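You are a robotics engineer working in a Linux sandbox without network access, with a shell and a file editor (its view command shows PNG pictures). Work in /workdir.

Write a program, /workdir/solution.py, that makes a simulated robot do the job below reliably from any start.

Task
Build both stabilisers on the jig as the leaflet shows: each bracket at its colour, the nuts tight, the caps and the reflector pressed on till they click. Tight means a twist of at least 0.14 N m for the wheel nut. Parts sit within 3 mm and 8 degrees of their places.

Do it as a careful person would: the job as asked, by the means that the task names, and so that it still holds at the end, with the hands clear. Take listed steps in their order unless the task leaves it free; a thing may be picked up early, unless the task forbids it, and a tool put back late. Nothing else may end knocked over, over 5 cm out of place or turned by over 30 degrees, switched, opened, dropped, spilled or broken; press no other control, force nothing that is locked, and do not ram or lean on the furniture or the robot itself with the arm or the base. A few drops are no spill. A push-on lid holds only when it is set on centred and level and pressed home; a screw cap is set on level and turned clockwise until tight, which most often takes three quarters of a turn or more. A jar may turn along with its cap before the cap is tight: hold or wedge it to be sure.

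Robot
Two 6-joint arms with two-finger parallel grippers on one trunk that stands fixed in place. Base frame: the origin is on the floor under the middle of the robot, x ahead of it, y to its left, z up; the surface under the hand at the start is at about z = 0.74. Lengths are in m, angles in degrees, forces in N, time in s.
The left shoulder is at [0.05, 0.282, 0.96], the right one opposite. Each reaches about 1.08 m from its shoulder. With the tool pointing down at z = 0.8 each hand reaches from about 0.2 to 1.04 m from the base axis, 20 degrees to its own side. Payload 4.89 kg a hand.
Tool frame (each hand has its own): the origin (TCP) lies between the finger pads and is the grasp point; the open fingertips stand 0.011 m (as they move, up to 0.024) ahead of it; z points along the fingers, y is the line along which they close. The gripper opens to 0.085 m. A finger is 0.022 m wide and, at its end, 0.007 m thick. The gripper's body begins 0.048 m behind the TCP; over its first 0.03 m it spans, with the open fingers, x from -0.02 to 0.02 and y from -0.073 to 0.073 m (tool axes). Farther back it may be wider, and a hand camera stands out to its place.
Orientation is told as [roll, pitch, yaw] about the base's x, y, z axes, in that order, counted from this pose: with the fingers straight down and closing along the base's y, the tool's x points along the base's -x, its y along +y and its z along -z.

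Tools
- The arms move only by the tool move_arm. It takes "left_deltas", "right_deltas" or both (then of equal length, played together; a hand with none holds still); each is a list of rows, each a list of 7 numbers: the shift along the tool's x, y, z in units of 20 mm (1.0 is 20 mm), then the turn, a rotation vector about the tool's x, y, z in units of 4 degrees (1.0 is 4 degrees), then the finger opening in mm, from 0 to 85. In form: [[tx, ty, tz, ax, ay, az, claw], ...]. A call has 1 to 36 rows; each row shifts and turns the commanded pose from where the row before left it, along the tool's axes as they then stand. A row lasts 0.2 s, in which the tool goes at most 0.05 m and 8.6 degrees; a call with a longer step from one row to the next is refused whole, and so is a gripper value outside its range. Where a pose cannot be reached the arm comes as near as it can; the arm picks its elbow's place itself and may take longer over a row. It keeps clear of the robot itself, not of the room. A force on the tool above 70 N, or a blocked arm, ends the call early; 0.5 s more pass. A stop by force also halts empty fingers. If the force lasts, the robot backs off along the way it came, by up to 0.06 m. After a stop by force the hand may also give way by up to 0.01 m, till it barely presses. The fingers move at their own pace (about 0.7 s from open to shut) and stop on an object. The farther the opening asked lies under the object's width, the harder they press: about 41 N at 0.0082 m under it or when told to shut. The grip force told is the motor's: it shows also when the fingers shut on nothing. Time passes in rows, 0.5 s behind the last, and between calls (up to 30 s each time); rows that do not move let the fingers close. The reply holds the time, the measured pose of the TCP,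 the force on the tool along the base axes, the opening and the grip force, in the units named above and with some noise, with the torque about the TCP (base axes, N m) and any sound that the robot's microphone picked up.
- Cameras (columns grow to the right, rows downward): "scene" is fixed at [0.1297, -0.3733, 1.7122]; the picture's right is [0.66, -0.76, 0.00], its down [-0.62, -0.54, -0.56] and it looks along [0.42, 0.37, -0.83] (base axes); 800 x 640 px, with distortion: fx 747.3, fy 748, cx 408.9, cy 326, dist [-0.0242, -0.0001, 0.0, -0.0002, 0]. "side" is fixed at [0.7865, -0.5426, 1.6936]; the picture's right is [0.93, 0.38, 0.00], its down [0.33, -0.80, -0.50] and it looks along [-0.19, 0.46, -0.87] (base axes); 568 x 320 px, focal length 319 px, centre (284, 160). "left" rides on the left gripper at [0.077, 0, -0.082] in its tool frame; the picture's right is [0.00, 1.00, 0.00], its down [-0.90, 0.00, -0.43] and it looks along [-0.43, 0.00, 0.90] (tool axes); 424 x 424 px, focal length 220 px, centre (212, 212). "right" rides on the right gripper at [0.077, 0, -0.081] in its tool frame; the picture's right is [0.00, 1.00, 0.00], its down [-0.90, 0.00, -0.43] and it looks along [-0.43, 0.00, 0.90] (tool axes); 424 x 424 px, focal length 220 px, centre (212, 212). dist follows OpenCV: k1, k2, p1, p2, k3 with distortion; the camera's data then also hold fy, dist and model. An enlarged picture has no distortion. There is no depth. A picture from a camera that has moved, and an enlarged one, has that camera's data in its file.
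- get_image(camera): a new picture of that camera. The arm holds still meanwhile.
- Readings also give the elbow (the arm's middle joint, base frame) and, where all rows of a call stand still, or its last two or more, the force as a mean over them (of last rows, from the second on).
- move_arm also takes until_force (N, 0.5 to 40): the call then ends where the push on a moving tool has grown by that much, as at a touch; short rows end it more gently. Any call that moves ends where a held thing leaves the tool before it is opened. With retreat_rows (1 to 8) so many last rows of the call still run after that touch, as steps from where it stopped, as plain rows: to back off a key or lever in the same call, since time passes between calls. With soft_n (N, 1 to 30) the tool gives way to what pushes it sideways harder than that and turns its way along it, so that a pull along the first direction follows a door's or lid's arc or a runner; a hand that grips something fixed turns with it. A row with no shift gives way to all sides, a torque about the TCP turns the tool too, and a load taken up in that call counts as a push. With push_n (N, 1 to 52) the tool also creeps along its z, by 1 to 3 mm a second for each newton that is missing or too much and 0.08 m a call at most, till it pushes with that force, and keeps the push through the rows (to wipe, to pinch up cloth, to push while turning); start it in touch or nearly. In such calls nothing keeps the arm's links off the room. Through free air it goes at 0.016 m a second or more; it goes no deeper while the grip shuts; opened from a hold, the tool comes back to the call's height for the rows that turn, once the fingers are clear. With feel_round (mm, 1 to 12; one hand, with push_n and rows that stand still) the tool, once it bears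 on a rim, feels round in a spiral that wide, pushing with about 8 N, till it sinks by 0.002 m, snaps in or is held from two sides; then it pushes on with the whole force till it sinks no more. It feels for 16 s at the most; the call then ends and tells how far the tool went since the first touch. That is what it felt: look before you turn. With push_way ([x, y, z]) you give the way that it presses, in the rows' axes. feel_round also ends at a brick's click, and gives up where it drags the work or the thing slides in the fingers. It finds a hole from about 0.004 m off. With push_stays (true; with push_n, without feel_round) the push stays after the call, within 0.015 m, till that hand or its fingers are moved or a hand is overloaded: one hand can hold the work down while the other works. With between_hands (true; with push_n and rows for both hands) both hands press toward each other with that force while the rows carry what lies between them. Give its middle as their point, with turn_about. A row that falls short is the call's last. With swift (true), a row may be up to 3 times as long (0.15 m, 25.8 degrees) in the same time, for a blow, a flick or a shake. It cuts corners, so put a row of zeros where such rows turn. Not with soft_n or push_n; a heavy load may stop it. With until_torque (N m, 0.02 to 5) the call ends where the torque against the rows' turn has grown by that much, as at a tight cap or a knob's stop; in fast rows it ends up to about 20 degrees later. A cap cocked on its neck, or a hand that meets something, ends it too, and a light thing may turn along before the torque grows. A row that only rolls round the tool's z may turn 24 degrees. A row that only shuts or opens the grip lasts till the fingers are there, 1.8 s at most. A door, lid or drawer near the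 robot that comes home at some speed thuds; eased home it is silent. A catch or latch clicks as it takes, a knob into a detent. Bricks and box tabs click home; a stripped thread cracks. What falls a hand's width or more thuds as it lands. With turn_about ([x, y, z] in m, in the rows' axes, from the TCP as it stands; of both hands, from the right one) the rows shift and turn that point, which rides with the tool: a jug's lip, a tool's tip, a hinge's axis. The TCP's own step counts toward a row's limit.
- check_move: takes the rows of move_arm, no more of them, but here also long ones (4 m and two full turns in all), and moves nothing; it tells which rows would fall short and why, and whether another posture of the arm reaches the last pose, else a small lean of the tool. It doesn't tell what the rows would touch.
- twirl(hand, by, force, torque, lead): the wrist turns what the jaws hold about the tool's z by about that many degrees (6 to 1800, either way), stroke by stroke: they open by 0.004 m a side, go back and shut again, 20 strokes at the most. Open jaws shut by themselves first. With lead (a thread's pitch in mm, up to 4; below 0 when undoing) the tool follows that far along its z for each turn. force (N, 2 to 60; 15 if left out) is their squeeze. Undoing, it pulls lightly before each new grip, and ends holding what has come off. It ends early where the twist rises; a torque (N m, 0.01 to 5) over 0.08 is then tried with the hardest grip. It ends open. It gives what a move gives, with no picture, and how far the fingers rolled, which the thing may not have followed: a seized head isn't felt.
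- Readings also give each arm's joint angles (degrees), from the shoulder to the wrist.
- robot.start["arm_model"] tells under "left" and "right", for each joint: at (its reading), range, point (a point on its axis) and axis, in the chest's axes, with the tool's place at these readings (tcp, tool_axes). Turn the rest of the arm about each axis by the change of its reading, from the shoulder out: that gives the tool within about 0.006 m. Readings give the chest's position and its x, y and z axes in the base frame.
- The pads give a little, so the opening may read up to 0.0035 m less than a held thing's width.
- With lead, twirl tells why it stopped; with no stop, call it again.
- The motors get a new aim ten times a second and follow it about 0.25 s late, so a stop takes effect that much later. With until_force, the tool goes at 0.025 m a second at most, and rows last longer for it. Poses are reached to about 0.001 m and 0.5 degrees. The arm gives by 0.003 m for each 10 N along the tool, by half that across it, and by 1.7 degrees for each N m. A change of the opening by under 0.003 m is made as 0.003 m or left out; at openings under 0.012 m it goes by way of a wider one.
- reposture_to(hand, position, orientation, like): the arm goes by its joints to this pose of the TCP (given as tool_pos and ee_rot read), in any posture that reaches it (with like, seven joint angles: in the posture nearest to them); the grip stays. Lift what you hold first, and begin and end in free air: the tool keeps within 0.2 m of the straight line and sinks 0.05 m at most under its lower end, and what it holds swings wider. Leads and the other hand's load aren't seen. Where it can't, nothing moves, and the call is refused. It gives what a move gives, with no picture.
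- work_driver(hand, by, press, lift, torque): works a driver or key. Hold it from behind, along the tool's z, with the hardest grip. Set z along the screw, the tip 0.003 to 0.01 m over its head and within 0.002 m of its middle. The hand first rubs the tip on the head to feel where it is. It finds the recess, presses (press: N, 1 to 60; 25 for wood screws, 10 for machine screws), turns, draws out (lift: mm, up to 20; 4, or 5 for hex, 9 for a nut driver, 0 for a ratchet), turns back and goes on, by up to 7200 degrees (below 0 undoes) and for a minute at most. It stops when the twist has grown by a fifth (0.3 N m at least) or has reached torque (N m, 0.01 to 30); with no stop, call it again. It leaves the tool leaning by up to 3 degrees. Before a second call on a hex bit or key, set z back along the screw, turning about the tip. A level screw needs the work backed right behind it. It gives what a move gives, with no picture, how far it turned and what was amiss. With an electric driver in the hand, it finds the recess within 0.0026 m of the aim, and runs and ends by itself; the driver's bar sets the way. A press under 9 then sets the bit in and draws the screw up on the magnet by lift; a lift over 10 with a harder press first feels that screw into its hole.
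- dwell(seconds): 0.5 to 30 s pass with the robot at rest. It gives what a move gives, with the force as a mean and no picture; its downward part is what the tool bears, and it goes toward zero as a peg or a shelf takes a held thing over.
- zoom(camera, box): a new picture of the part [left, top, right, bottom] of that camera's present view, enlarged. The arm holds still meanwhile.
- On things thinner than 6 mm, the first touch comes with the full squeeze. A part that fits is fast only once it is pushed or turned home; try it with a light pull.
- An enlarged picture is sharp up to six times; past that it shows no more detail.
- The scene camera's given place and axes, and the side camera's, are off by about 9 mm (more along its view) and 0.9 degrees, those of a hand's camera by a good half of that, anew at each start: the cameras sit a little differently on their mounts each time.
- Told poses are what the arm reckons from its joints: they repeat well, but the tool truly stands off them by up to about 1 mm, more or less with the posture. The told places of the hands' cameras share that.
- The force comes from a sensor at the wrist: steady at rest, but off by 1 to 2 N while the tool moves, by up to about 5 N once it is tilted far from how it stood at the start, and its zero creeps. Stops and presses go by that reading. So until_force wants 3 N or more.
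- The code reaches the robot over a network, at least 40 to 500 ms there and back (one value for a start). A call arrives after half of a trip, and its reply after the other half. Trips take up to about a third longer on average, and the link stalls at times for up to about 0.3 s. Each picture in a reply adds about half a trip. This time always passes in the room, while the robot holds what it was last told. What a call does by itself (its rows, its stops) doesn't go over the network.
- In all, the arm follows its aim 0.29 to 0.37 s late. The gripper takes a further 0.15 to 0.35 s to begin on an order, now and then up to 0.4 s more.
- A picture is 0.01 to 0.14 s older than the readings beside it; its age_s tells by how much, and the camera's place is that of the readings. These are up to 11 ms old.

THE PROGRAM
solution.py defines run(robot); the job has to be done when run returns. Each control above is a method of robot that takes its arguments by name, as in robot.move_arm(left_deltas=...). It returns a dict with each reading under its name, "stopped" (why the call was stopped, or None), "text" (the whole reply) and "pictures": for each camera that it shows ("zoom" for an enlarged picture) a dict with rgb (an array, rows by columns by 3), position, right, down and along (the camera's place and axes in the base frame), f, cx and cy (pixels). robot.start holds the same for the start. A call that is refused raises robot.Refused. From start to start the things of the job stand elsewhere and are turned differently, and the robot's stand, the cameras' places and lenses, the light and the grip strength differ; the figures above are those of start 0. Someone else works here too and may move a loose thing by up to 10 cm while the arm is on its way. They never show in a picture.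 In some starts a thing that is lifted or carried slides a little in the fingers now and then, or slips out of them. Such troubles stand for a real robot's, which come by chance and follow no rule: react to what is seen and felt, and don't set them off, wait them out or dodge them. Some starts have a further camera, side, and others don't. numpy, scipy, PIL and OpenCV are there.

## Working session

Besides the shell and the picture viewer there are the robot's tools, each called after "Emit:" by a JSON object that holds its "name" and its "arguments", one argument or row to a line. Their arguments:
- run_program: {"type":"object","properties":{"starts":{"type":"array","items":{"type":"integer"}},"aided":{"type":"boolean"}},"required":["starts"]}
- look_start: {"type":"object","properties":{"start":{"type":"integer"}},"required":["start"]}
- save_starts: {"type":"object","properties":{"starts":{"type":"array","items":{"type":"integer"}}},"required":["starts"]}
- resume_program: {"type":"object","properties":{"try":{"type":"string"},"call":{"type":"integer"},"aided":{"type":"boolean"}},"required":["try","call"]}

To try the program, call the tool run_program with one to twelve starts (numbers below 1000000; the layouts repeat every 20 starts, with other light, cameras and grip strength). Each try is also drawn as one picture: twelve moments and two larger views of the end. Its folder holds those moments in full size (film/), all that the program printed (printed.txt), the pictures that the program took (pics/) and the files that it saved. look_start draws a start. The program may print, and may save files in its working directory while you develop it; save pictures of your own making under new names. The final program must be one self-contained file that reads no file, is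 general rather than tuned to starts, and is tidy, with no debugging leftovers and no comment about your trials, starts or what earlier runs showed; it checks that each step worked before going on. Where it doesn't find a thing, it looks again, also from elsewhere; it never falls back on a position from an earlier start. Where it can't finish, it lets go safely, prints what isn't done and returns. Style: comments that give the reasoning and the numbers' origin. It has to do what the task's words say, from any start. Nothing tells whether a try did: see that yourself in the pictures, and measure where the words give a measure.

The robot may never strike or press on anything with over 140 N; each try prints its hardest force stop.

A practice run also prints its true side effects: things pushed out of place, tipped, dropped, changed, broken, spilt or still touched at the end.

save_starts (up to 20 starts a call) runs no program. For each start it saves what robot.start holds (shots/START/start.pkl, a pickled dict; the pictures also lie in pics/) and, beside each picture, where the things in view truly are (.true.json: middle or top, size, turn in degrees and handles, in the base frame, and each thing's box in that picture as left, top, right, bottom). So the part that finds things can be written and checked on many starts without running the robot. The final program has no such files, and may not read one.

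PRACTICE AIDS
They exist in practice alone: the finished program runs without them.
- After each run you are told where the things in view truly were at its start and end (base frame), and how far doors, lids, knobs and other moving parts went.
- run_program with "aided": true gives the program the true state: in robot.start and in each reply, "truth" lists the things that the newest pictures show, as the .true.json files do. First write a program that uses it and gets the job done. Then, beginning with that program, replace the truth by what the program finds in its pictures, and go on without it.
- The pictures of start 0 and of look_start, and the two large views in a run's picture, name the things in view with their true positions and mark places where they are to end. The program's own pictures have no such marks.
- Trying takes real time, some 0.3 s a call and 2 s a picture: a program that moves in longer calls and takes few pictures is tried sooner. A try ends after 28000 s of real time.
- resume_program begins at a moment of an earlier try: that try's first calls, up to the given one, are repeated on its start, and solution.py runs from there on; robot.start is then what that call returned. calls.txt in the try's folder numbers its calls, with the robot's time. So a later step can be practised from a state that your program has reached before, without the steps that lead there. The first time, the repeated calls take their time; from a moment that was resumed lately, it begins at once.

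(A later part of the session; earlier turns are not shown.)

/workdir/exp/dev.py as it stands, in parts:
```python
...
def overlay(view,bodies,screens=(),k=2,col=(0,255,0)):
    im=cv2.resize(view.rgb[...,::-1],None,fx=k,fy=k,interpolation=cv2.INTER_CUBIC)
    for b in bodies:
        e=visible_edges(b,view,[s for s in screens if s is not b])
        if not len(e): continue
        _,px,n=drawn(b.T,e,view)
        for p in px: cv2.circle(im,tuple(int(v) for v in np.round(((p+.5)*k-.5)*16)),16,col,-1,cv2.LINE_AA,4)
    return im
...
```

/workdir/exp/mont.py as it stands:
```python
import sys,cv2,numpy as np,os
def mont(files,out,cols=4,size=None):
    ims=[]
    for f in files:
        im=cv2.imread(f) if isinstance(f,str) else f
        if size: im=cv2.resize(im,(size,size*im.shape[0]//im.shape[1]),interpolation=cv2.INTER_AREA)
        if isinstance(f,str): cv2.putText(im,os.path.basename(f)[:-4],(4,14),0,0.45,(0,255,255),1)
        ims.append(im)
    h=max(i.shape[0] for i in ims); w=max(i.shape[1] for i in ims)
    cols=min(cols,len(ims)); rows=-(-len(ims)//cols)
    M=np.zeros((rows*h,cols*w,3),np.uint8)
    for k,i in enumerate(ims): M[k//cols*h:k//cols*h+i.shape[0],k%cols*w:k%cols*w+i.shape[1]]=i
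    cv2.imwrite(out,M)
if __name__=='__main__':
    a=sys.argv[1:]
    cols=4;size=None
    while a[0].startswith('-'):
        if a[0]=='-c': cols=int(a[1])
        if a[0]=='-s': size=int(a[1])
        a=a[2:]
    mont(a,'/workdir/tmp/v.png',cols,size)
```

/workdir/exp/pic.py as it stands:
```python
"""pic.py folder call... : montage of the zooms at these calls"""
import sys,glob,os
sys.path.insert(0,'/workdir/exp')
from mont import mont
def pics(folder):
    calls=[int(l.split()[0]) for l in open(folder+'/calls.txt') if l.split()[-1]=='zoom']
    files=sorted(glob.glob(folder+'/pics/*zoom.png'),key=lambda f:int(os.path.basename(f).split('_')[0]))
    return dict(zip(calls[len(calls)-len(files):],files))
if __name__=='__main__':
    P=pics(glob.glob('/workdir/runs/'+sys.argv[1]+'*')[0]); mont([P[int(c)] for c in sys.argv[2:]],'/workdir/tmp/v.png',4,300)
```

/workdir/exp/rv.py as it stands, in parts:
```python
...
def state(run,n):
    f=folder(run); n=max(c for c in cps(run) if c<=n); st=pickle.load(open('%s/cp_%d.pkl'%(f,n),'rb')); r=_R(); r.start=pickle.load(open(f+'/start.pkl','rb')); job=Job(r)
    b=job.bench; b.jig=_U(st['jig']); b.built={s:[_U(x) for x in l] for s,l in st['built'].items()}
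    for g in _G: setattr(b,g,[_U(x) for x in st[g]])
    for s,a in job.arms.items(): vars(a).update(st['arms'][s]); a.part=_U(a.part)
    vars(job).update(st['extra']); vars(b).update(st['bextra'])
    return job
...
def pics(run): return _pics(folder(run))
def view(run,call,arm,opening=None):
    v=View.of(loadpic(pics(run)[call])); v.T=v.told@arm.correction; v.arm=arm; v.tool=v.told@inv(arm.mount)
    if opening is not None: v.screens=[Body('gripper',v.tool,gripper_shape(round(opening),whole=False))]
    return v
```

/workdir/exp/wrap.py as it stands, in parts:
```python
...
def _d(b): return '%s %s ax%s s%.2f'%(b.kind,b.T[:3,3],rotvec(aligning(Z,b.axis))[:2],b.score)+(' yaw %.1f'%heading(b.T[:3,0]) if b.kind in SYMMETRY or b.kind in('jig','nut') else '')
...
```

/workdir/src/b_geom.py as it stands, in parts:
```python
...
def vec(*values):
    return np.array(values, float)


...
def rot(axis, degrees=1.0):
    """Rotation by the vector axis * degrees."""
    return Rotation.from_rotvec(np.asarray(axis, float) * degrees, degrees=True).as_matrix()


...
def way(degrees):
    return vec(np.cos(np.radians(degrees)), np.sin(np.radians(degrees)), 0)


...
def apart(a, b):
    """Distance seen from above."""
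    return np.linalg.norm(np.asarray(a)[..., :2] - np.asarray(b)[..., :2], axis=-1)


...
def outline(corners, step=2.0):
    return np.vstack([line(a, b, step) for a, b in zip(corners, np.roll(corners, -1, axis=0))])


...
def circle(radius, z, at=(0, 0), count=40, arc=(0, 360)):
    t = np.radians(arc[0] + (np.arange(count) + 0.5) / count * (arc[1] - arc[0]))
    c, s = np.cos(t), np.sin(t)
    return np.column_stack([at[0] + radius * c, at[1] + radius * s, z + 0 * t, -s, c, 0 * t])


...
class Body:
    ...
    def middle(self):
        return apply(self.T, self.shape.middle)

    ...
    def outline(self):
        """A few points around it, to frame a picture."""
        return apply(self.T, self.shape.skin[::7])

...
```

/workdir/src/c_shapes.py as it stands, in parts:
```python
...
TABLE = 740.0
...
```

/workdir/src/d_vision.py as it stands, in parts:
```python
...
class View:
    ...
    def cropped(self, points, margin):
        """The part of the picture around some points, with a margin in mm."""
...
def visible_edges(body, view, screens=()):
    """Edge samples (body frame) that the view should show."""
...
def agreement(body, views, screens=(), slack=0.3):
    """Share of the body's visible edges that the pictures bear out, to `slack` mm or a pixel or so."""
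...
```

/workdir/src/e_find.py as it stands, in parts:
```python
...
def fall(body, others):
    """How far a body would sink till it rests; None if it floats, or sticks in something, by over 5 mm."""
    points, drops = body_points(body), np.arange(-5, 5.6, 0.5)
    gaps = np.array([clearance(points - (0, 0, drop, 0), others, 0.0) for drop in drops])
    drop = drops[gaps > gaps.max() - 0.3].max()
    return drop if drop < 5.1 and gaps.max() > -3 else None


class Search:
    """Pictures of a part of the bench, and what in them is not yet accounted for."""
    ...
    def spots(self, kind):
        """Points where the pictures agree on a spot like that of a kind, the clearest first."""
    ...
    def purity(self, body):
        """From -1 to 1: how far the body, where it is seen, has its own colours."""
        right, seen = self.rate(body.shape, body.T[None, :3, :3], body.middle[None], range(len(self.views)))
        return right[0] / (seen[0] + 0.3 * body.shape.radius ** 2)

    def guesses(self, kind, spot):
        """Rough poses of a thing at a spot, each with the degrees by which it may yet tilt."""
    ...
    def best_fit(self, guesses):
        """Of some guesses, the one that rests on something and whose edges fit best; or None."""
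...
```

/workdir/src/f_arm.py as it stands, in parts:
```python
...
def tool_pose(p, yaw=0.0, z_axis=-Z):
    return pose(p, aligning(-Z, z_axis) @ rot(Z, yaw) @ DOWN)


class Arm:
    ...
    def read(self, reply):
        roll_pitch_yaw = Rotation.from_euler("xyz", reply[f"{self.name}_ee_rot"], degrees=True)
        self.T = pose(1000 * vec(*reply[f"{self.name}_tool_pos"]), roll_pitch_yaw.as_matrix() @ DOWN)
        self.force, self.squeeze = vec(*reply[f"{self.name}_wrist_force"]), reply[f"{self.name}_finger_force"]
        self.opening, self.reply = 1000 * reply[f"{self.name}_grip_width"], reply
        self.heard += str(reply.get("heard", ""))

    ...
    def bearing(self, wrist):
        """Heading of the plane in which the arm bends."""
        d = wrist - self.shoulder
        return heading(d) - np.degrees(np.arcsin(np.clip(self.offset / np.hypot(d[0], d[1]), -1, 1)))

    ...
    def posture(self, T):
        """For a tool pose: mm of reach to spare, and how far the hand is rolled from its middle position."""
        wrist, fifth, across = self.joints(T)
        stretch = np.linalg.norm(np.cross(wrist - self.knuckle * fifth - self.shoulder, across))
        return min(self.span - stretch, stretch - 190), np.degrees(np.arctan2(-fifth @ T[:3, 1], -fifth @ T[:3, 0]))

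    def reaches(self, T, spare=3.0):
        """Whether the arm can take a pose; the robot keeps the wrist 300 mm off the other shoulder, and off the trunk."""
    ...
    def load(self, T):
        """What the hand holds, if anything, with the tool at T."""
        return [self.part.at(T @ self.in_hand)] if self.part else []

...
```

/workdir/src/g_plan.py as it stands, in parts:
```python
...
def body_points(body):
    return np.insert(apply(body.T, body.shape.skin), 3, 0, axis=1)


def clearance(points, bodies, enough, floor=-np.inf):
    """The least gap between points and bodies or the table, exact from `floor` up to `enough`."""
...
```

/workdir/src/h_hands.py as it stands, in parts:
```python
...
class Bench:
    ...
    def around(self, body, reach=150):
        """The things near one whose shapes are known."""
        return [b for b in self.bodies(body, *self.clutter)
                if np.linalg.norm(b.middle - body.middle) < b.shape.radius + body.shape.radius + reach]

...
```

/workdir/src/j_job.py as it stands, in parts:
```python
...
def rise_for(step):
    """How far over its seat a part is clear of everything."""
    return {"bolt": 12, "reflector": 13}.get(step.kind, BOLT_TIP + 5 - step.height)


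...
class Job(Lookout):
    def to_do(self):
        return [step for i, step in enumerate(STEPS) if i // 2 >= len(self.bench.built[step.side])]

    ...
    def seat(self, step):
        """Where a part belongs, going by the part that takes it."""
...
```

```bash
cd /workdir; grep -E "==|TROUBLE|found|set down|put aside|pick|drag" runs/038_start25/log.txt | awk '/move: nut/{f=1} f' | cut -c1-160 | head -50; for n in 21 22 23 24 27 28 36 38 39; do echo "-- $n"; grep -E "TROUBLE|put aside|set down|stock" runs/038_start$n/log.txt | cut -c1-130; done
```

```text
 559  919.4  == move: nut 1  [cp 559] cpu 108 real 1180
 568  936.3  pick nut left cost 2.71 open 27 [ 725.98 -215.76  783.37] tilt 0 posture [  3.66 -26.4 ]
 574  945.9  == put on left  [cp 574] cpu 109 real 1203
 582  957.6  == screw  [cp 582] cpu 109 real 1222
 591 1128.0  == move: nut -1  [cp 591] cpu 110 real 1726
 591 1128.0  put aside nut [767.37   3.73 736.46] ax[-19.52   0.88] s0.86 yaw -133.6
 591 1128.0  drag nut [767.37   3.73 736.46] ax[-19.52   0.88] s0.86 yaw -133.6
 591 1128.0  !! TROUBLE the nut can't be got at
 598 1156.3  == move: nut -1 lost ['nut']  [cp 598] cpu 115 real 1754
 608 1166.0  found nut [768.77   8.73 737.77] ax[ 13.88 -14.02] s0.63 yaw -8.9
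 608 1166.0  == move: nut -1  [cp 608] cpu 118 real 1767
 608 1166.0  put aside nut [768.77   8.73 737.77] ax[ 13.88 -14.02] s0.63 yaw -8.9
 608 1166.0  drag nut [768.77   8.73 737.77] ax[ 13.88 -14.02] s0.63 yaw -8.9
 608 1166.0  !! TROUBLE the nut can't be got at
 614 1189.7  == move: nut -1 lost ['nut']  [cp 614] cpu 122 real 1788
 624 1198.9  found nut [768.87   9.73 737.25] ax[20.9   0.43] s0.63 yaw 19.5
 624 1198.9  == move: nut -1  [cp 624] cpu 126 real 1801
 624 1198.9  put aside nut [768.87   9.73 737.25] ax[20.9   0.43] s0.63 yaw 19.5
 624 1198.9  drag nut [768.87   9.73 737.25] ax[20.9   0.43] s0.63 yaw 19.5
 624 1198.9  !! TROUBLE the nut can't be got at
 631 1228.6  == move: nut -1 lost ['nut']  [cp 631] cpu 130 real 1829
 641 1238.1  found nut [771.11  78.52 737.12] ax[ 29.22 -19.49] s0.74 yaw -10.5
 641 1238.1  == move: nut -1  [cp 641] cpu 136 real 1845
 641 1238.1  put aside nut [771.11  78.52 737.12] ax[ 29.22 -19.49] s0.74 yaw -10.5
 641 1238.1  drag nut [771.11  78.52 737.12] ax[ 29.22 -19.49] s0.74 yaw -10.5
 641 1238.1  !! TROUBLE the nut can't be got at
 647 1264.9  == move: nut -1 lost ['nut']  [cp 647] cpu 140 real 1867
 657 1274.9  found nut [864.78 129.22 766.8 ] ax[0. 0.] s0.66 yaw -179.0
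 657 1274.9  == move: nut -1  [cp 657] cpu 156 real 1892
 657 1274.9  put aside nut [864.78 129.22 766.8 ] ax[0. 0.] s0.66 yaw -179.0
 657 1274.9  drag nut [864.78 129.22 766.8 ] ax[0. 0.] s0.66 yaw -179.0
 657 1274.9  !! TROUBLE the nut can't be got at
 657 1274.9  == move: nut -1 lost ['nut']  [cp 657] cpu 158 real 1894
 668 1309.8  found nut [764.81   5.79 738.38] ax[0. 0.] s0.43 yaw -178.7
 668 1309.8  == move: nut -1  [cp 668] cpu 177 real 1937
 668 1309.8  put aside nut [764.81   5.79 738.38] ax[0. 0.] s0.43 yaw -178.7
 668 1309.8  drag nut [764.81   5.79 738.38] ax[0. 0.] s0.43 yaw -178.7
 668 1309.8  !! TROUBLE the nut can't be got at
 676 1363.3  == move: nut -1 lost ['nut']  [cp 676] cpu 181 real 1978
 686 1373.5  found nut [768.6    8.86 737.34] ax[ 10.62 -17.58] s0.88 yaw 39.9
 686 1373.5  == move: nut -1  [cp 686] cpu 184 real 1990
 686 1373.5  put aside nut [768.6    8.86 737.34] ax[ 10.62 -17.58] s0.88 yaw 39.9
 686 1373.5  drag nut [768.6    8.86 737.34] ax[ 10.62 -17.58] s0.88 yaw 39.9
 686 1373.5  !! TROUBLE the nut can't be got at
 693 1401.8  == move: nut -1 lost ['nut']  [cp 693] cpu 187 real 2014
 791 1458.5  == move: nut -1  [cp 791] cpu 202 real 2100
 791 1458.5  put aside nut [614.38 173.86 758.02] ax[-0.  0.] s0.67 yaw 128.9
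 796 1482.8  pick nut left cost 1.22 open 27 [615.24 173.73 784.14] tilt 0 posture [306.6   20.42]
 802 1493.3  set down nut
 806 1502.3  == move: nut -1 lost ['nut']  [cp 806] cpu 203 real 2136
-- 21
 104  101.5  stock: short [] weak []
 174  273.0  put aside spacer [607.13  84.62 748.2 ] ax[0. 0.] s0.58
 185  307.3  set down spacer
-- 22
 104   42.2  stock: short [] weak []
 255  298.8  put aside spacer [ 693.87 -151.49  749.61] ax[-90.22  -5.1 ] s0.51
 266  321.4  set down spacer
-- 23
 104  100.5  stock: short [] weak []
 156  233.5  put aside spacer [664.7  -69.34 747.99] ax[0. 0.] s0.61
 167  266.5  set down spacer
-- 24
 104   45.5  stock: short [] weak []
-- 27
 104   64.2  stock: short [] weak []
-- 28
 104   47.6  stock: short [] weak []
 133  120.2  put aside red bracket [ 838.69 -173.01  752.62] ax[-17.12  -2.15] s0.71 yaw 94.2
 144  142.0  set down red bracket
 186  197.1  put aside spacer [773.4   26.19 747.74] ax[0. 0.] s0.60
 197  227.0  set down spacer
-- 36
 104   44.5  stock: short [] weak []
 198  199.9  put aside bush [667.99  25.05 748.01] ax[0. 0.] s0.67
 209  221.1  set down bush
 306  380.2  put aside bush [781.34 -79.55 747.84] ax[-0. -0.] s0.75
 316  394.6  set down bush
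 330  412.1  put aside washer [ 580.72 -192.18  758.15] ax[0. 0.] s0.82
 340  435.8  set down washer
 351  458.2  put aside cap [ 590.52 -436.52  739.93] ax[-0. -0.] s0.89
 361  472.6  set down cap
 747 1399.0  !! TROUBLE the cap is no longer where it was
-- 38
 104   50.6  stock: short [] weak []
 162  167.5  put aside spacer [680.61  41.13 747.95] ax[-0. -0.] s0.62
 172  187.8  set down spacer
-- 39
 104   70.0  stock: short [] weak []
```

View /workdir/runs/038_start25/film.png

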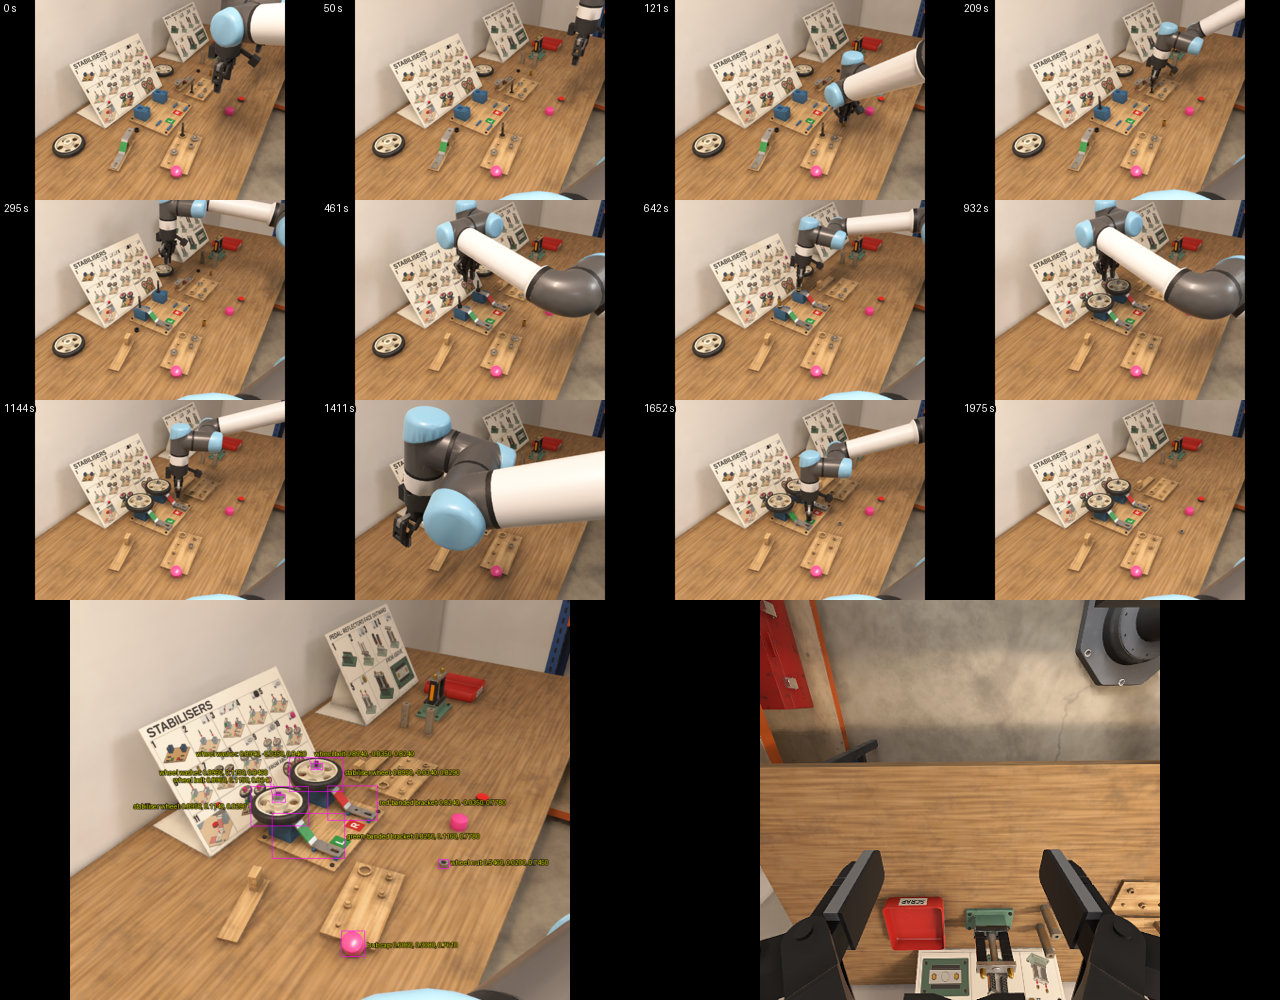

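```bash
cd /workdir; grep -E "==|TROUBLE|found|set down|put aside|pick|drag|stock" runs/038_start25/log.txt | awk '$1>=690' | cut -c1-140 | grep -v "== move" | head -40; grep -E "stock|TROUBLE the wheel" -A1 runs/038_start25/log.txt | head -8 | cut -c1-160; cat exp/rv.py
```

```text
 791 1458.5  stock: short [] weak []
 791 1458.5  put aside nut [614.38 173.86 758.02] ax[-0.  0.] s0.67 yaw 128.9
 796 1482.8  pick nut left cost 1.22 open 27 [615.24 173.73 784.14] tilt 0 posture [306.6   20.42]
 802 1493.3  set down nut
 816 1511.8  found nut [768.5    3.11 737.86] ax[-17.07 -20.47] s0.81 yaw -107.0
 816 1511.8  put aside nut [768.5    3.11 737.86] ax[-17.07 -20.47] s0.81 yaw -107.0
 816 1511.8  drag nut [768.5    3.11 737.86] ax[-17.07 -20.47] s0.81 yaw -107.0
 816 1511.8  !! TROUBLE the nut can't be got at
 833 1553.4  found nut [766.6   10.02 737.21] ax[20.18  0.28] s0.63 yaw -0.4
 833 1553.4  put aside nut [766.6   10.02 737.21] ax[20.18  0.28] s0.63 yaw -0.4
 833 1553.4  drag nut [766.6   10.02 737.21] ax[20.18  0.28] s0.63 yaw -0.4
 833 1553.4  !! TROUBLE the nut can't be got at
 850 1592.3  found nut [767.2    8.68 743.9 ] ax[-50.57 130.26] s0.87 yaw -142.0
 850 1592.3  put aside nut [767.2    8.68 743.9 ] ax[-50.57 130.26] s0.87 yaw -142.0
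 850 1592.3  drag nut [767.2    8.68 743.9 ] ax[-50.57 130.26] s0.87 yaw -142.0
 850 1592.3  !! TROUBLE the nut can't be got at
 867 1632.4  found nut [769.43  73.06 745.64] ax[-129.26   79.33] s0.58 yaw -103.5
 867 1632.4  put aside nut [769.43  73.06 745.64] ax[-129.26   79.33] s0.58 yaw -103.5
 867 1632.4  drag nut [769.43  73.06 745.64] ax[-129.26   79.33] s0.58 yaw -103.5
 867 1632.4  !! TROUBLE the nut can't be got at
 883 1666.5  found nut [645.52  20.63 740.07] ax[0. 0.] s0.68 yaw 149.1
 883 1666.5  put aside nut [645.52  20.63 740.07] ax[0. 0.] s0.68 yaw 149.1
 887 1679.4  pick nut right cost 1.20 open 27 [645.63  20.78 765.93] tilt 0 posture [194.48   3.65]
 893 1689.2  set down nut
 995 1751.7  stock: short [] weak []
 995 1751.7  put aside nut [768.62   8.4  737.44] ax[ 10.39 -17.54] s0.68 yaw -138.8
 995 1751.7  drag nut [768.62   8.4  737.44] ax[ 10.39 -17.54] s0.68 yaw -138.8
 995 1751.7  !! TROUBLE the nut can't be got at
1011 1805.6  found nut [646.84  20.71 739.85] ax[-0. -0.] s0.69 yaw -30.8
1011 1805.6  put aside nut [646.84  20.71 739.85] ax[-0. -0.] s0.69 yaw -30.8
1016 1825.6  pick nut left cost 2.74 open 27 [650.74  18.87 768.37] tilt 30 posture [76.82 -4.88]
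1022 1835.5  set down nut
1036 1854.3  found nut [544.61  20.63 740.01] ax[0. 0.] s0.61 yaw -151.4
1036 1854.3  put aside nut [544.61  20.63 740.01] ax[0. 0.] s0.61 yaw -151.4
1041 1871.0  pick nut right cost 1.20 open 27 [545.    20.62 765.93] tilt 0 posture [273.41  -0.68]
1047 1880.8  set down nut
1061 1898.4  found nut [546.51  20.83 739.84] ax[0. 0.] s0.63 yaw -90.0
1061 1898.4  put aside nut [546.51  20.83 739.84] ax[0. 0.] s0.63 yaw -90.0
1065 1905.7  pick nut right cost 1.20 open 27 [546.05  21.16 765.93] tilt 0 posture [272.25   0.02]
1071 1915.1  set down nut
 104   57.8  stock: short [] weak []
 104   57.8  == move: bolt 1  [cp 104] cpu 35 real 176
--
 420  671.4  !! TROUBLE the wheel is no longer where it was
 420  671.4  == move: wheel 1 lost ['wheel']  [cp 420] cpu 93 real 850
--
 459  735.6  !! TROUBLE the wheel can't be got at
 464  757.8    > move_arm {'until_force': 4} | stopped in row the force on the tool changed by  [] [1104.6  392.7  792.6] F [0.8, 1.2, 0.9] M [-0.22, 0.24, -0.0
"""helpers to look back into a run: job=state(run,cp); v=view(run,call,arm)"""
exec(open("/workdir/exp/dev.py").read())
import pickle,functools
from pic import pics as _pics
_text=open('/workdir/exp/wrap.py').read()
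exec(_text[_text.index('def _d(b)'):_text.index('def _hook(')]); exec(_text[_text.index('def _B(b)'):_text.index('def _state')])
def folder(run): return glob.glob('/workdir/runs/'+run)[0]
def cps(run): return sorted(int(f.split('_')[-1][:-4]) for f in glob.glob(folder(run)+'/cp_*.pkl'))
class _R:
    Refused=Exception
def state(run,n):
    f=folder(run); n=max(c for c in cps(run) if c<=n); st=pickle.load(open('%s/cp_%d.pkl'%(f,n),'rb')); r=_R(); r.start=pickle.load(open(f+'/start.pkl','rb')); job=Job(r)
    b=job.bench; b.jig=_U(st['jig']); b.built={s:[_U(x) for x in l] for s,l in st['built'].items()}
    for g in _G: setattr(b,g,[_U(x) for x in st[g]])
    for s,a in job.arms.items(): vars(a).update(st['arms'][s]); a.part=_U(a.part)
    vars(job).update(st['extra']); vars(b).update(st['bextra'])
    return job
@functools.lru_cache(None)
def pics(run): return _pics(folder(run))
def view(run,call,arm,opening=None):
    v=View.of(loadpic(pics(run)[call])); v.T=v.told@arm.correction; v.arm=arm; v.tool=v.told@inv(arm.mount)
    if opening is not None: v.screens=[Body('gripper',v.tool,gripper_shape(round(opening),whole=False))]
    return v
```

```bash
cd /workdir; cat > /tmp/t.py <<'EOF'
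exec(open('exp/rv.py').read())
np.set_printoptions(precision=2,suppress=True,linewidth=200)
job=state('038_start25',1061); step=job.to_do()[0]; seat=job.seat(step); print(step,seat[:3,3],rise_for(step))
for s,arm in job.arms.items():
    print(arm.name,arm.shoulder,arm.span,arm.hand_length,arm.knuckle,arm.offset)
    for dz in (26,26+rise_for(step),26+rise_for(step)+7):
      for lean in (0,1,2,3,5):
        T=tool_pose(seat[:3,3]+dz*Z,0,rot(way(arm.bearing(seat[:3,3])+90),-lean)@-Z)
        print(dz,lean,np.array(arm.posture(T)),arm.reaches(T),end=' | ')
      print()
print([_d(b) for b in job.bench.loose])
EOF
OMP_NUM_THREADS=1 timeout 200 python3 /tmp/t.py; grep -E "lowered|pick" runs/038_start25/log.txt | cut -c1-150 | tail -22
```

```text
Step(kind='nut', side=-1, height=106) [894.14 -35.82 846.28] 17.400000000000006
left [ 60.  420.1 960. ] 816.9880456221606 241.9941599333518 100.26347421171215 -134.15758000000002
26 0 [-37.88  20.55] False | 26 1 [-33.42  20.55] False | 26 2 [-28.98  20.55] False | 26 3 [-24.56  20.55] False | 26 5 [-15.79  20.55] False | 
43.400000000000006 0 [-41.19  20.55] False | 43.400000000000006 1 [-36.71  20.55] False | 43.400000000000006 2 [-32.25  20.55] False | 43.400000000000006 3 [-27.81  20.55] False | 43.400000000000006 5 [-18.98  20.55] False | 
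50.400000000000006 0 [-42.62  20.55] False | 50.400000000000006 1 [-38.13  20.55] False | 50.400000000000006 2 [-33.66  20.55] False | 50.400000000000006 3 [-29.21  20.55] False | 50.400000000000006 5 [-20.37  20.55] False | 
right [  60.  -419.9  960. ] 816.9445015116723 242.0443166184033 99.9387055132509 134.00355
26 0 [ -6.2  -16.33] False | 26 1 [ -1.73 -16.33] False | 26 2 [  2.71 -16.33] False | 26 3 [  7.14 -16.33] True | 26 5 [ 15.93 -16.33] True | 
43.400000000000006 0 [ -9.64 -16.33] False | 43.400000000000006 1 [ -5.15 -16.33] False | 43.400000000000006 2 [ -0.68 -16.33] False | 43.400000000000006 3 [  3.77 -16.33] True | 43.400000000000006 5 [ 12.61 -16.33] True | 
50.400000000000006 0 [-11.12 -16.33] False | 50.400000000000006 1 [ -6.63 -16.33] False | 50.400000000000006 2 [ -2.15 -16.33] False | 50.400000000000006 3 [  2.31 -16.33] False | 50.400000000000006 5 [ 11.17 -16.33] True | 
['cap [ 562.73 -123.42  739.9 ] ax[-0. -0.] s0.87', 'cap [606.4  302.07 748.38] ax[-25.76  -4.05] s0.80', 'reflector [ 545.31 -248.65  746.74] ax[0. 0.] s0.66', 'nut [546.51  20.83 739.84] ax[0. 0.] s0.63 yaw -90.0']
 351  543.5  lowered: short -0.67 F [3.4 2.1 3.5] at [894.2 -35.1 833.2] posture [44.21 -1.35]
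 366  572.9  pick bush left cost 0.52 open 25 [627.87  20.02 777.17] tilt 0 posture [232.67  -2.44]
 377  594.8  lowered: short -0.03 F [-0.9  0.7  3.1] at [896.5 115.9 850.7] posture [23.38 -3.75]
 392  620.6  pick bush right cost 1.09 open 25 [ 766.94 -405.35  778.71] tilt 10 posture [260.7   -5.68]
 403  642.2  lowered: short -0.42 F [0.1 0.4 3.6] at [890.9 -36.9 852.5] posture [41.53 14.25]
 418  667.3  pick wheel left cost 4.43 open 42 [1036.55  408.6   789.34] tilt 20 posture [27.3  -8.86]
 439  700.9  pick wheel right cost 5.48 open 42 [1023.52 -298.6   788.72] tilt 30 posture [63.87  5.42]
 453  727.2  lowered: short 7.69 F [1.1 0.4 0.9] at [890.8 112.7 870.8] posture [47.09  5.14]
 485  794.5  pick wheel left cost 4.37 open 42 [1026.85  438.07  788.8 ] tilt 20 posture [37.02 -9.88]
 499  821.3  lowered: short 0.10 F [0.1 0.3 2.7] at [896.1 -35.4 862.7] posture [47.14 -9.65]
 513  841.4  pick washer left cost 0.52 open 38 [622.79 124.63 778.96] tilt 0 posture [292.38   5.  ]
 524  861.0  lowered: short 3.65 F [-0.1  0.   0.9] at [895.8 115.4 867.5] posture [23.23 -3.4 ]
 539  889.4  pick washer right cost 1.58 open 38 [ 727.55 -165.91  779.44] tilt 10 posture [254.86   3.99]
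 553  911.2  lowered: short 2.42 F [0.7 0.4 0.8] at [895.6 -35.2 868.4] posture [37.26 -1.26]
 568  936.3  pick nut left cost 2.71 open 27 [ 725.98 -215.76  783.37] tilt 0 posture [  3.66 -26.4 ]
 582  957.6  lowered: short 9.10 F [-0.1  0.4  1.4] at [895.3 115.6 881.6] posture [20.88 -3.92]
 796 1482.8  pick nut left cost 1.22 open 27 [615.24 173.73 784.14] tilt 0 posture [306.6   20.42]
 887 1679.4  pick nut right cost 1.20 open 27 [645.63  20.78 765.93] tilt 0 posture [194.48   3.65]
1016 1825.6  pick nut left cost 2.74 open 27 [650.74  18.87 768.37] tilt 30 posture [76.82 -4.88]
1041 1871.0  pick nut right cost 1.20 open 27 [545.    20.62 765.93] tilt 0 posture [273.41  -0.68]
1065 1905.7  pick nut right cost 1.20 open 27 [546.05  21.16 765.93] tilt 0 posture [272.25   0.02]
1089 1941.1  pick nut right cost 1.20 open 27 [546.81  20.19 765.93] tilt 0 posture [272.34  -1.06]
```

```bash
cd /workdir; cat src/d_vision.py; cat exp/pic.py; cat exp/dev.py | head -60; grep -n "jig" src/c_shapes.py | head
```

```text
# ------------------------------------------------------------------------------------ fitting models to pictures

class View:
    """A picture with its camera pose (x right, y down, z along) and the gripper as it then stood."""

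    def __init__(self, T, f, centre, size, rgb=None):
        self.T, self.told, self.f, self.centre, self.size, self.rgb = T, T, f, centre, size, rgb
        self.screens, self.arm, self._slopes = [], None, {}

    @classmethod
    def of(cls, picture):
        axes = Rotation.from_matrix(np.column_stack([picture["right"], picture["down"], picture["along"]]))
        return cls(pose(1000 * vec(*picture["position"]), axes.as_matrix()), picture["f"],
                   vec(picture["cx"], picture["cy"]), vec(*picture["rgb"].shape[1::-1]), picture["rgb"])

    @property
    def eye(self):
        return self.T[:3, 3]

    def project(self, points):
        """Pixel coordinates as array indices (the told centre counts from the picture's corner)."""
        p = (np.asarray(points) - self.eye) @ self.T[:3, :3]
        return self.f * p[..., :2] / np.maximum(p[..., 2:], 1.0) + self.centre - 0.5

    def rays(self, pixels):
        xy = (np.asarray(pixels, float) + 0.5 - self.centre) / self.f
        return unit(np.concatenate([xy, np.ones_like(xy[..., :1])], axis=-1) @ self.T[:3, :3].T)

    def at_height(self, pixels, z):
        rays = self.rays(pixels)
        return self.eye + rays * (z - self.eye[2]) / np.minimum(rays[..., 2:], -1e-3)

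    def scale(self, point):
        """Pixels per mm at a point."""
        return self.f / max((point - self.eye) @ self.T[:3, 2], 20.0)

    def shows(self, points, screens=(), border=4):
        pixels = self.project(points)
        seen = ((pixels > border) & (pixels < self.size - 1 - border)).all(axis=1)
        for body in (*self.screens, *screens):
            if seen.any():
                seen[seen] = ~body.hides(points[seen], self.eye, -0.5)
        return seen

    def cropped(self, points, margin):
        """The part of the picture around some points, with a margin in mm."""
        pixels, margin = self.project(points), margin * self.scale(points.mean(axis=0)) + 8
        low = np.clip(pixels.min(axis=0) - margin, 0, self.size - 16).astype(int)
        high = np.clip(pixels.max(axis=0) + margin, low + 16, self.size).astype(int)
        view = View(self.T, self.f, self.centre - low, high - low, self.rgb[low[1]:high[1], low[0]:high[0]])
        view.screens = self.screens
        return view

    def sample(self, image, pixels):
        grid = np.asarray(pixels, np.float32).reshape(-1, 2)
        padded = np.vstack([grid, np.zeros((-len(grid) % 256 or 256, 2), np.float32)]).reshape(-1, 256, 2)
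        values = cv2.remap(image, padded, None, cv2.INTER_LINEAR, borderMode=cv2.BORDER_REPLICATE)
        return values.reshape(-1, *image.shape[2:])[:len(grid)].reshape(*np.shape(pixels)[:-1], *image.shape[2:])

    def contrast(self, pixels, normals, blur):
        """Height of the colour step across the normals, in grey levels, less that along them."""
        if blur not in self._slopes:
            rgb = cv2.GaussianBlur(self.rgb.astype(np.float32), (0, 0), blur)
            # Steps in hue count double: wood grain and shadows mostly change the brightness alone.
            mix = np.float32([[1 / 3, 1 / 3, 1 / 3], [0.8, -0.8, 0], [0.4, 0.4, -0.8]])
            image = cv2.transform(rgb, mix) * np.float32(2.5 * np.hypot(blur, 1.0))
            self._slopes[blur] = [cv2.Sobel(image, -1, dx, 1 - dx, scale=1 / 8) for dx in (1, 0)]
        gx, gy = (self.sample(g, pixels) for g in self._slopes[blur])
        nx, ny = normals[..., :1], normals[..., 1:]
        across, along = np.linalg.norm(gx * nx + gy * ny, axis=-1), np.linalg.norm(gx * ny - gy * nx, axis=-1)
        return np.maximum(across - along, 0)


def visible_edges(body, view, screens=()):
    """Edge samples (body frame) that the view should show."""
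    edges = body.shape.edges_from(apply(inv(body.T), view.eye))
    points = apply(body.T, edges[:, :3])
    # An edge that points at the camera has no direction in the picture.
    keep = np.linalg.norm(np.cross(edges[:, 3:] @ body.T[:3, :3].T, unit(points - view.eye)), axis=1) > 0.2
    keep &= view.shows(points, screens) & ~body.hides(points, view.eye)
    return edges[keep]


def drawn(T, edges, view):
    """Base-frame points, pixels and picture normals of edge samples."""
    points = apply(T, edges[:, :3])
    pixels = view.project(points)
    tangents = unit(view.project(points + 0.1 * edges[:, 3:] @ T[:3, :3].T) - pixels)
    return points, pixels, tangents[:, ::-1] * (1, -1)


STEP_CONTRAST = 14.0  # grey levels; wood grain stays under it, the outline of a part is mostly several times that


def nearest_steps(view, pixels, normals, reach):
    """For each sample, the offset (pixels) of the best colour step within reach and a weight from 0 to 1."""
    blur = 1.0 if reach < 7 else 2.0 if reach < 20 else 4.0
    offsets = np.arange(-np.ceil(reach / blur * 1.5) - 1, np.ceil(reach / blur * 1.5) + 2) * blur / 1.5
    c = view.contrast(pixels[:, None] + offsets[:, None] * normals[:, None], normals[:, None], blur)
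    left, mid, right = c[:, :-2], c[:, 1:-1], c[:, 2:]
    weight = np.where((mid > left) & (mid >= right), mid ** 2 / (mid ** 2 + STEP_CONTRAST ** 2), 0)
    rank = weight * mid ** 0.25 * np.exp(-(offsets[1:-1] / reach) ** 2)
    best = np.arange(len(c)), rank.argmax(axis=1)
    fine = 0.5 * (left - right)[best] / np.minimum((left - 2 * mid + right)[best], -1e-6)
    return offsets[1:-1][best[1]] + np.clip(fine, -1, 1) * blur / 1.5, weight[best]


def agreement(body, views, screens=(), slack=0.3):
    """Share of the body's visible edges that the pictures bear out, to `slack` mm or a pixel or so."""
    hits = []
    for view in views:
        _, pixels, normals = drawn(body.T, visible_edges(body, view, screens), view)
        if len(pixels):
            slack_px = max(1.2, slack * view.scale(body.middle))
            offset, weight = nearest_steps(view, pixels, normals, 1.5 * slack_px)
            hits.append(weight * np.exp(-0.5 * (offset / slack_px) ** 2))
    hits = np.concatenate(hits) if hits else ()
    return float(np.mean(hits)) if len(hits) > 15 else 0.0


def refine(body, views, spread, screens=(), reach=3.0, axes=np.eye(3), prior=None):
    """The body moved so that its edges lie on the colour steps within `reach` mm.

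    spread: how far it may be off the prior pose, as three shifts and three turns along `axes`."""
    T, prior = body.T, body.T if prior is None else prior
    spread, middle = np.maximum(np.asarray(spread, float), 1e-3), body.shape.middle
    for span in [r for r in reach * 0.55 ** np.arange(6) if r > 0.7] + [0.6]:
        seen = [(view, visible_edges(body.at(T), view, screens)) for view in views]
        for _ in range(2):
            centre, rows, gaps, weights, slacks = apply(T, middle), [], [], [], []
            for view, edges in seen:
                if len(edges) < 4:
                    continue
                points, pixels, normals = drawn(T, edges, view)
                scale = view.scale(centre)
                span_px = max(span * scale, 2.0)
                offset, weight = nearest_steps(view, pixels, normals, span_px)
                slope = np.column_stack([((view.project(points + 0.1 * a) - pixels) * normals).sum(axis=1) * 10
                                         for a in np.eye(3)])
                rows.append(np.hstack([slope @ axes, np.radians(np.cross(points - centre, slope)) @ axes]))
                gaps.append(offset)
                # Errors of neighbouring samples go together, so each counts as good to 0.6 mm or 1.5 pixels only.
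                weights.append(weight / max(0.6 * scale, 1.5) ** 2)
                slacks.append(np.full(len(offset), 0.3 * span_px))
            if not rows:
                break
            J, gap, weight, slack = np.vstack(rows), *map(np.concatenate, (gaps, weights, slacks))
            off = np.concatenate([(centre - apply(prior, middle)) @ axes, rotvec(T[:3, :3] @ prior[:3, :3].T) @ axes])
            step = np.zeros(6)
            for robust in (3, 2, 1, 1, 1):
                w = weight / (1 + ((gap - J @ step) / (robust * slack)) ** 2) ** 2
                step = np.linalg.solve(J.T * w @ J + np.diag(spread ** -2), J.T * w @ gap - off / spread ** 2)
            T = shifted(turned(T, rot(axes @ step[3:]), centre), axes @ step[:3])
    fitted = body.at(T)
    fitted.score = agreement(fitted, views, screens)
    return fitted

"""pic.py folder call... : montage of the zooms at these calls"""
import sys,glob,os
sys.path.insert(0,'/workdir/exp')
from mont import mont
def pics(folder):
    calls=[int(l.split()[0]) for l in open(folder+'/calls.txt') if l.split()[-1]=='zoom']
    files=sorted(glob.glob(folder+'/pics/*zoom.png'),key=lambda f:int(os.path.basename(f).split('_')[0]))
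    return dict(zip(calls[len(calls)-len(files):],files))
if __name__=='__main__':
    P=pics(glob.glob('/workdir/runs/'+sys.argv[1]+'*')[0]); mont([P[int(c)] for c in sys.argv[2:]],'/workdir/tmp/v.png',4,300)
import sys,glob,json,os
sys.path.insert(0,'/workdir/exp')
for _f in sorted(glob.glob('/workdir/src/*.py')): exec(compile(open(_f).read(),_f,'exec'))
from mont import mont
np.set_printoptions(precision=2,suppress=True,linewidth=200)
def loadpic(f):
    d=json.load(open(f[:-4]+'.json')); d['rgb']=cv2.imread(f)[...,::-1].copy(); return d
def overlay(view,bodies,screens=(),k=2,col=(0,255,0)):
    im=cv2.resize(view.rgb[...,::-1],None,fx=k,fy=k,interpolation=cv2.INTER_CUBIC)
    for b in bodies:
        e=visible_edges(b,view,[s for s in screens if s is not b])
        if not len(e): continue
        _,px,n=drawn(b.T,e,view)
        for p in px: cv2.circle(im,tuple(int(v) for v in np.round(((p+.5)*k-.5)*16)),16,col,-1,cv2.LINE_AA,4)
    return im
def fit_params(build,x0,views,reach=2.0,fixed=()):
    """build(dict)->Body with a constant number of edges"""
    names=[n for n in x0 if n not in fixed]; x={k:v+1.234e-4*(i+1) for i,(k,v) in enumerate(x0.items())}
    for span in (reach,reach,reach*.6,reach*.4,.7,.6,.5):
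        b=build(x); C=[]
        for v in views:
            e=b.shape.edges_from(apply(inv(b.T),v.eye)); P=apply(b.T,e[:,:3])
            keep=v.shows(P)&~b.hides(P,v.eye)&(np.linalg.norm(np.cross(e[:,3:]@b.T[:3,:3].T,unit(P-v.eye)),axis=1)>.2)
            _,px,n=drawn(b.T,e[keep],v); sc=v.scale(b.middle)
            o,w=nearest_steps(v,px,n,max(2,span*sc)); C.append((v,keep,px+o[:,None]*n,n,w/sc))
        def res(y):
            bb=build({**x,**dict(zip(names,y))}); out=[]
            for v,keep,t,n,w in C:
                e=bb.shape.edges_from(apply(inv(bb.T),v.eye))[keep]
                out.append(((v.project(apply(bb.T,e[:,:3]))-t)*n).sum(1)*w)
            out.append((y-np.array([x0[n] for n in names]))*0.02)
            return np.concatenate(out)
        y=np.array([x[n] for n in names],float); r0=res(y); J=np.array([(res(y+1e-6*e)-r0)/1e-6 for e in np.eye(len(y))]).T; d=y*0
        for it in range(6):
            w=1/(1+((r0+J@d)/(span*.3*(2 if it<2 else 1)))**2)**2; d=-np.linalg.solve(J.T*w@J+0.05*np.eye(len(y)),J.T*w@r0)
        x.update(zip(names,y+d))
    b=build(x); print({k:round(float(v),2) for k,v in x.items()},'agree',round(agreement(b,views),2))
    return b
def tri(obs):
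    A=np.zeros((3,3)); B=np.zeros(3)
    for v,px in obs:
        d=v.rays(px); M=np.eye(3)-np.outer(d,d); A+=M; B+=M@v.eye
    return np.linalg.solve(A,B)
8:STATION_Y = 75.0  # the two pockets lie this far to either side of the jig's origin
94:def jig_shape():
148:    "jig": jig_shape(), "board": board_shape(1), "mirrored board": board_shape(-1), "leaflet": leaflet_shape(),
```

```bash
cd /workdir; cat > /tmp/t.py <<'EOF'
exec(open('exp/rv.py').read())
run='038_start25'
def again(cp,end):
    job=state(run,cp); part=job.bench.lost[-1]; P=pics(run); calls=[c for c in P if cp<c<=end]
    name=json.load(open(P[calls[0]][:-4]+'.json'))
    centre=vec(*part.middle[:2],TABLE+20); area=centre+circle(135,0)[:,:3]
    job2=state(run,end); arm=min(job2.arms.values(),key=lambda a:apart(a.T[:3,3],centre))
    views=[view(run,c,arm,85) for c in calls]
    S=Search(views,area.min(axis=0),area.max(axis=0),job.bench.around(part,400))
    return job,views,S,part
if __name__=='__main__':
  ims=[]
  for cp,end in ((806,816),(840,850),(857,867),(647,657)):
    job,views,S,part=again(cp,end)
    for spot in itertools.islice(S.spots('nut'),10):
        g=S.guesses('nut',spot); b=S.best_fit(g)
        if b:
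            near=S.known; n=sum(len(visible_edges(b,v,near)) for v in views); n0=sum(len(visible_edges(b,v)) for v in views)
            print(cp,spot,_d(b),'pur %.2f'%S.purity(b),'fall',fall(b,near),'edges',n,n0,'clear %.1f'%clearance(body_points(b),near,0),'again %.2f'%agreement(b,views,near))
            if len(ims)<4 and b.score>.5:
                v=max(views,key=lambda v:len(visible_edges(b,v,near))).cropped(b.outline(),25); ims.append(cv2.resize(overlay(v,[b],near,k=6),(300,300)))
  cv2.imwrite('tmp/v.png',np.hstack(ims))
EOF
OMP_NUM_THREADS=1 timeout 400 python3 /tmp/t.py; sed -n 94,110p src/c_shapes.py
```

```text
806 [757.58   7.96 762.  ] nut [768.19   8.87 737.87] ax[ 10.99 -17.6 ] s0.78 yaw 41.3 pur 0.89 fall None edges 64 624 clear -5.6 again 0.78
806 [641.58  23.96 748.  ] nut [645.32  20.7  740.06] ax[0. 0.] s0.62 yaw 28.2 pur 0.89 fall 0.0 edges 650 650 clear 0.0 again 0.62
806 [777.58   7.96 748.  ] nut [767.68   3.36 737.33] ax[-20.33   0.61] s0.88 yaw -144.9 pur 0.88 fall None edges 40 617 clear -6.0 again 0.88
806 [773.58  79.96 748.  ] nut [763.68  73.07 736.76] ax[10.94 19.06] s0.87 yaw 33.6 pur 0.66 fall None edges 20 589 clear -6.9 again 0.87
806 [743.58 131.96 748.  ] nut [745.42 125.63 746.18] ax[0. 0.] s0.40 yaw 87.9 pur 0.21 fall 0.0 edges 129 620 clear -2.5 again 0.25
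806 [741.58 151.96 748.  ] nut [745.68 125.11 746.11] ax[0. 0.] s0.48 yaw -40.2 pur 0.16 fall 0.0 edges 101 624 clear -2.6 again 0.27
840 [765.82   7.22 748.  ] nut [766.95   6.66 746.26] ax[140.    75.58] s0.95 yaw -127.7 pur 0.89 fall None edges 20 629 clear -6.6 again 0.95
840 [639.82  19.22 748.  ] nut [645.54  20.66 739.92] ax[0. 0.] s0.66 yaw 30.7 pur 0.91 fall 0.0 edges 626 626 clear -0.1 again 0.66
840 [743.82   7.22 776.  ] nut [768.56   4.73 737.2 ] ax[ -8.71 -16.8 ] s0.94 yaw 14.2 pur 0.89 fall None edges 30 622 clear -5.8 again 0.94
840 [ 561.82 -112.78  748.  ] nut [ 554.28 -114.33  741.55] ax[10.7  19.07] s0.51 yaw -102.4 pur 0.36 fall 0.0 edges 16 287 clear -2.0 again 0.48
857 [639.82  20.22 748.  ] nut [645.73  20.61 739.83] ax[0. 0.] s0.65 yaw 29.8 pur 0.90 fall 0.0 edges 629 629 clear -0.2 again 0.62
857 [ 561.82 -113.78  748.  ] nut [ 557.65 -115.8   741.72] ax[-11.94 -20.07] s0.42 yaw -124.3 pur 0.25 fall 0.0 edges 22 275 clear -1.8 again 0.40
857 [735.82   6.22 776.  ] nut [768.18   9.39 737.17] ax[ 10.42 -15.36] s0.87 yaw -145.0 pur 0.89 fall None edges 20 625 clear -6.0 again 0.87
647 [756.22  76.02 762.  ] nut [763.78  70.76 737.63] ax[-8.14 19.2 ] s0.58 yaw -83.3 pur 0.74 fall None edges 55 595 clear -5.8 again 0.58
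647 [874.22 -15.98 748.  ] nut [865.18 -23.06 747.11] ax[-10.77  19.11] s0.59 yaw 165.2 pur 0.20 fall None edges 21 581 clear -10.1 again 0.59
647 [864.22 138.02 776.  ] nut [862.19 127.99 769.14] ax[-9.27 19.24] s0.63 yaw 123.8 pur 0.15 fall None edges 16 500 clear -14.5 again 0.63
def jig_shape():
    """Origin on the table midway between the pockets, x away from the rails."""
    solids, edges = [Box((-165, 28), (-119, 119), (0, 8), colour="pale")], [rectangle((-165, 28), (-119, 119), 8, 6)]
    blue = functools.partial(Box, colour="blue")
    for side, label in ((1, "green"), (-1, "red")):
        y, top = side * STATION_Y, BLOCK_TOP
        width = (y - 21, y + 21)
        solids += [blue((-40, 22), width, (8, POCKET_FLOOR)), blue((-40, -10.6), width, (8, top)), blue((10.6, 22), width, (8, top)),
                   Box((-150, -110), (19 * side, 49 * side), (7, 8.1), colour=label)]
        edges += [rectangle((-40, 22), width, top), rectangle((-40, 22), width, 8), rectangle((-150, -110), (19 * side, 49 * side), 8)]
        edges += [line((x, y - 8.8, top), (x, y + 8.8, top), 1) for x in (-10.6, 10.6)]
        for s in (1, -1):
            solids += [Box((-10.6, 10.6), (y + 8.8 * s, y + 21 * s), (8, top - 1.5)),
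                       blue((-10.6, 10.6), (y + 10.3 * s, y + 21 * s), (8, top)),
                       Box((-40, -20), (y + 13.5 * s, y + 21 * s), (top, top + 4)),
                       blue((-40, -20), (y + 15.6 * s, y + 21 * s), (top, top + 6))]
            edges += [rectangle((-40, -20), (y + 15.6 * s, y + 21 * s), top + 6), line((-10, y + 10.3 * s, top), (10, y + 10.3 * s, top))]
```

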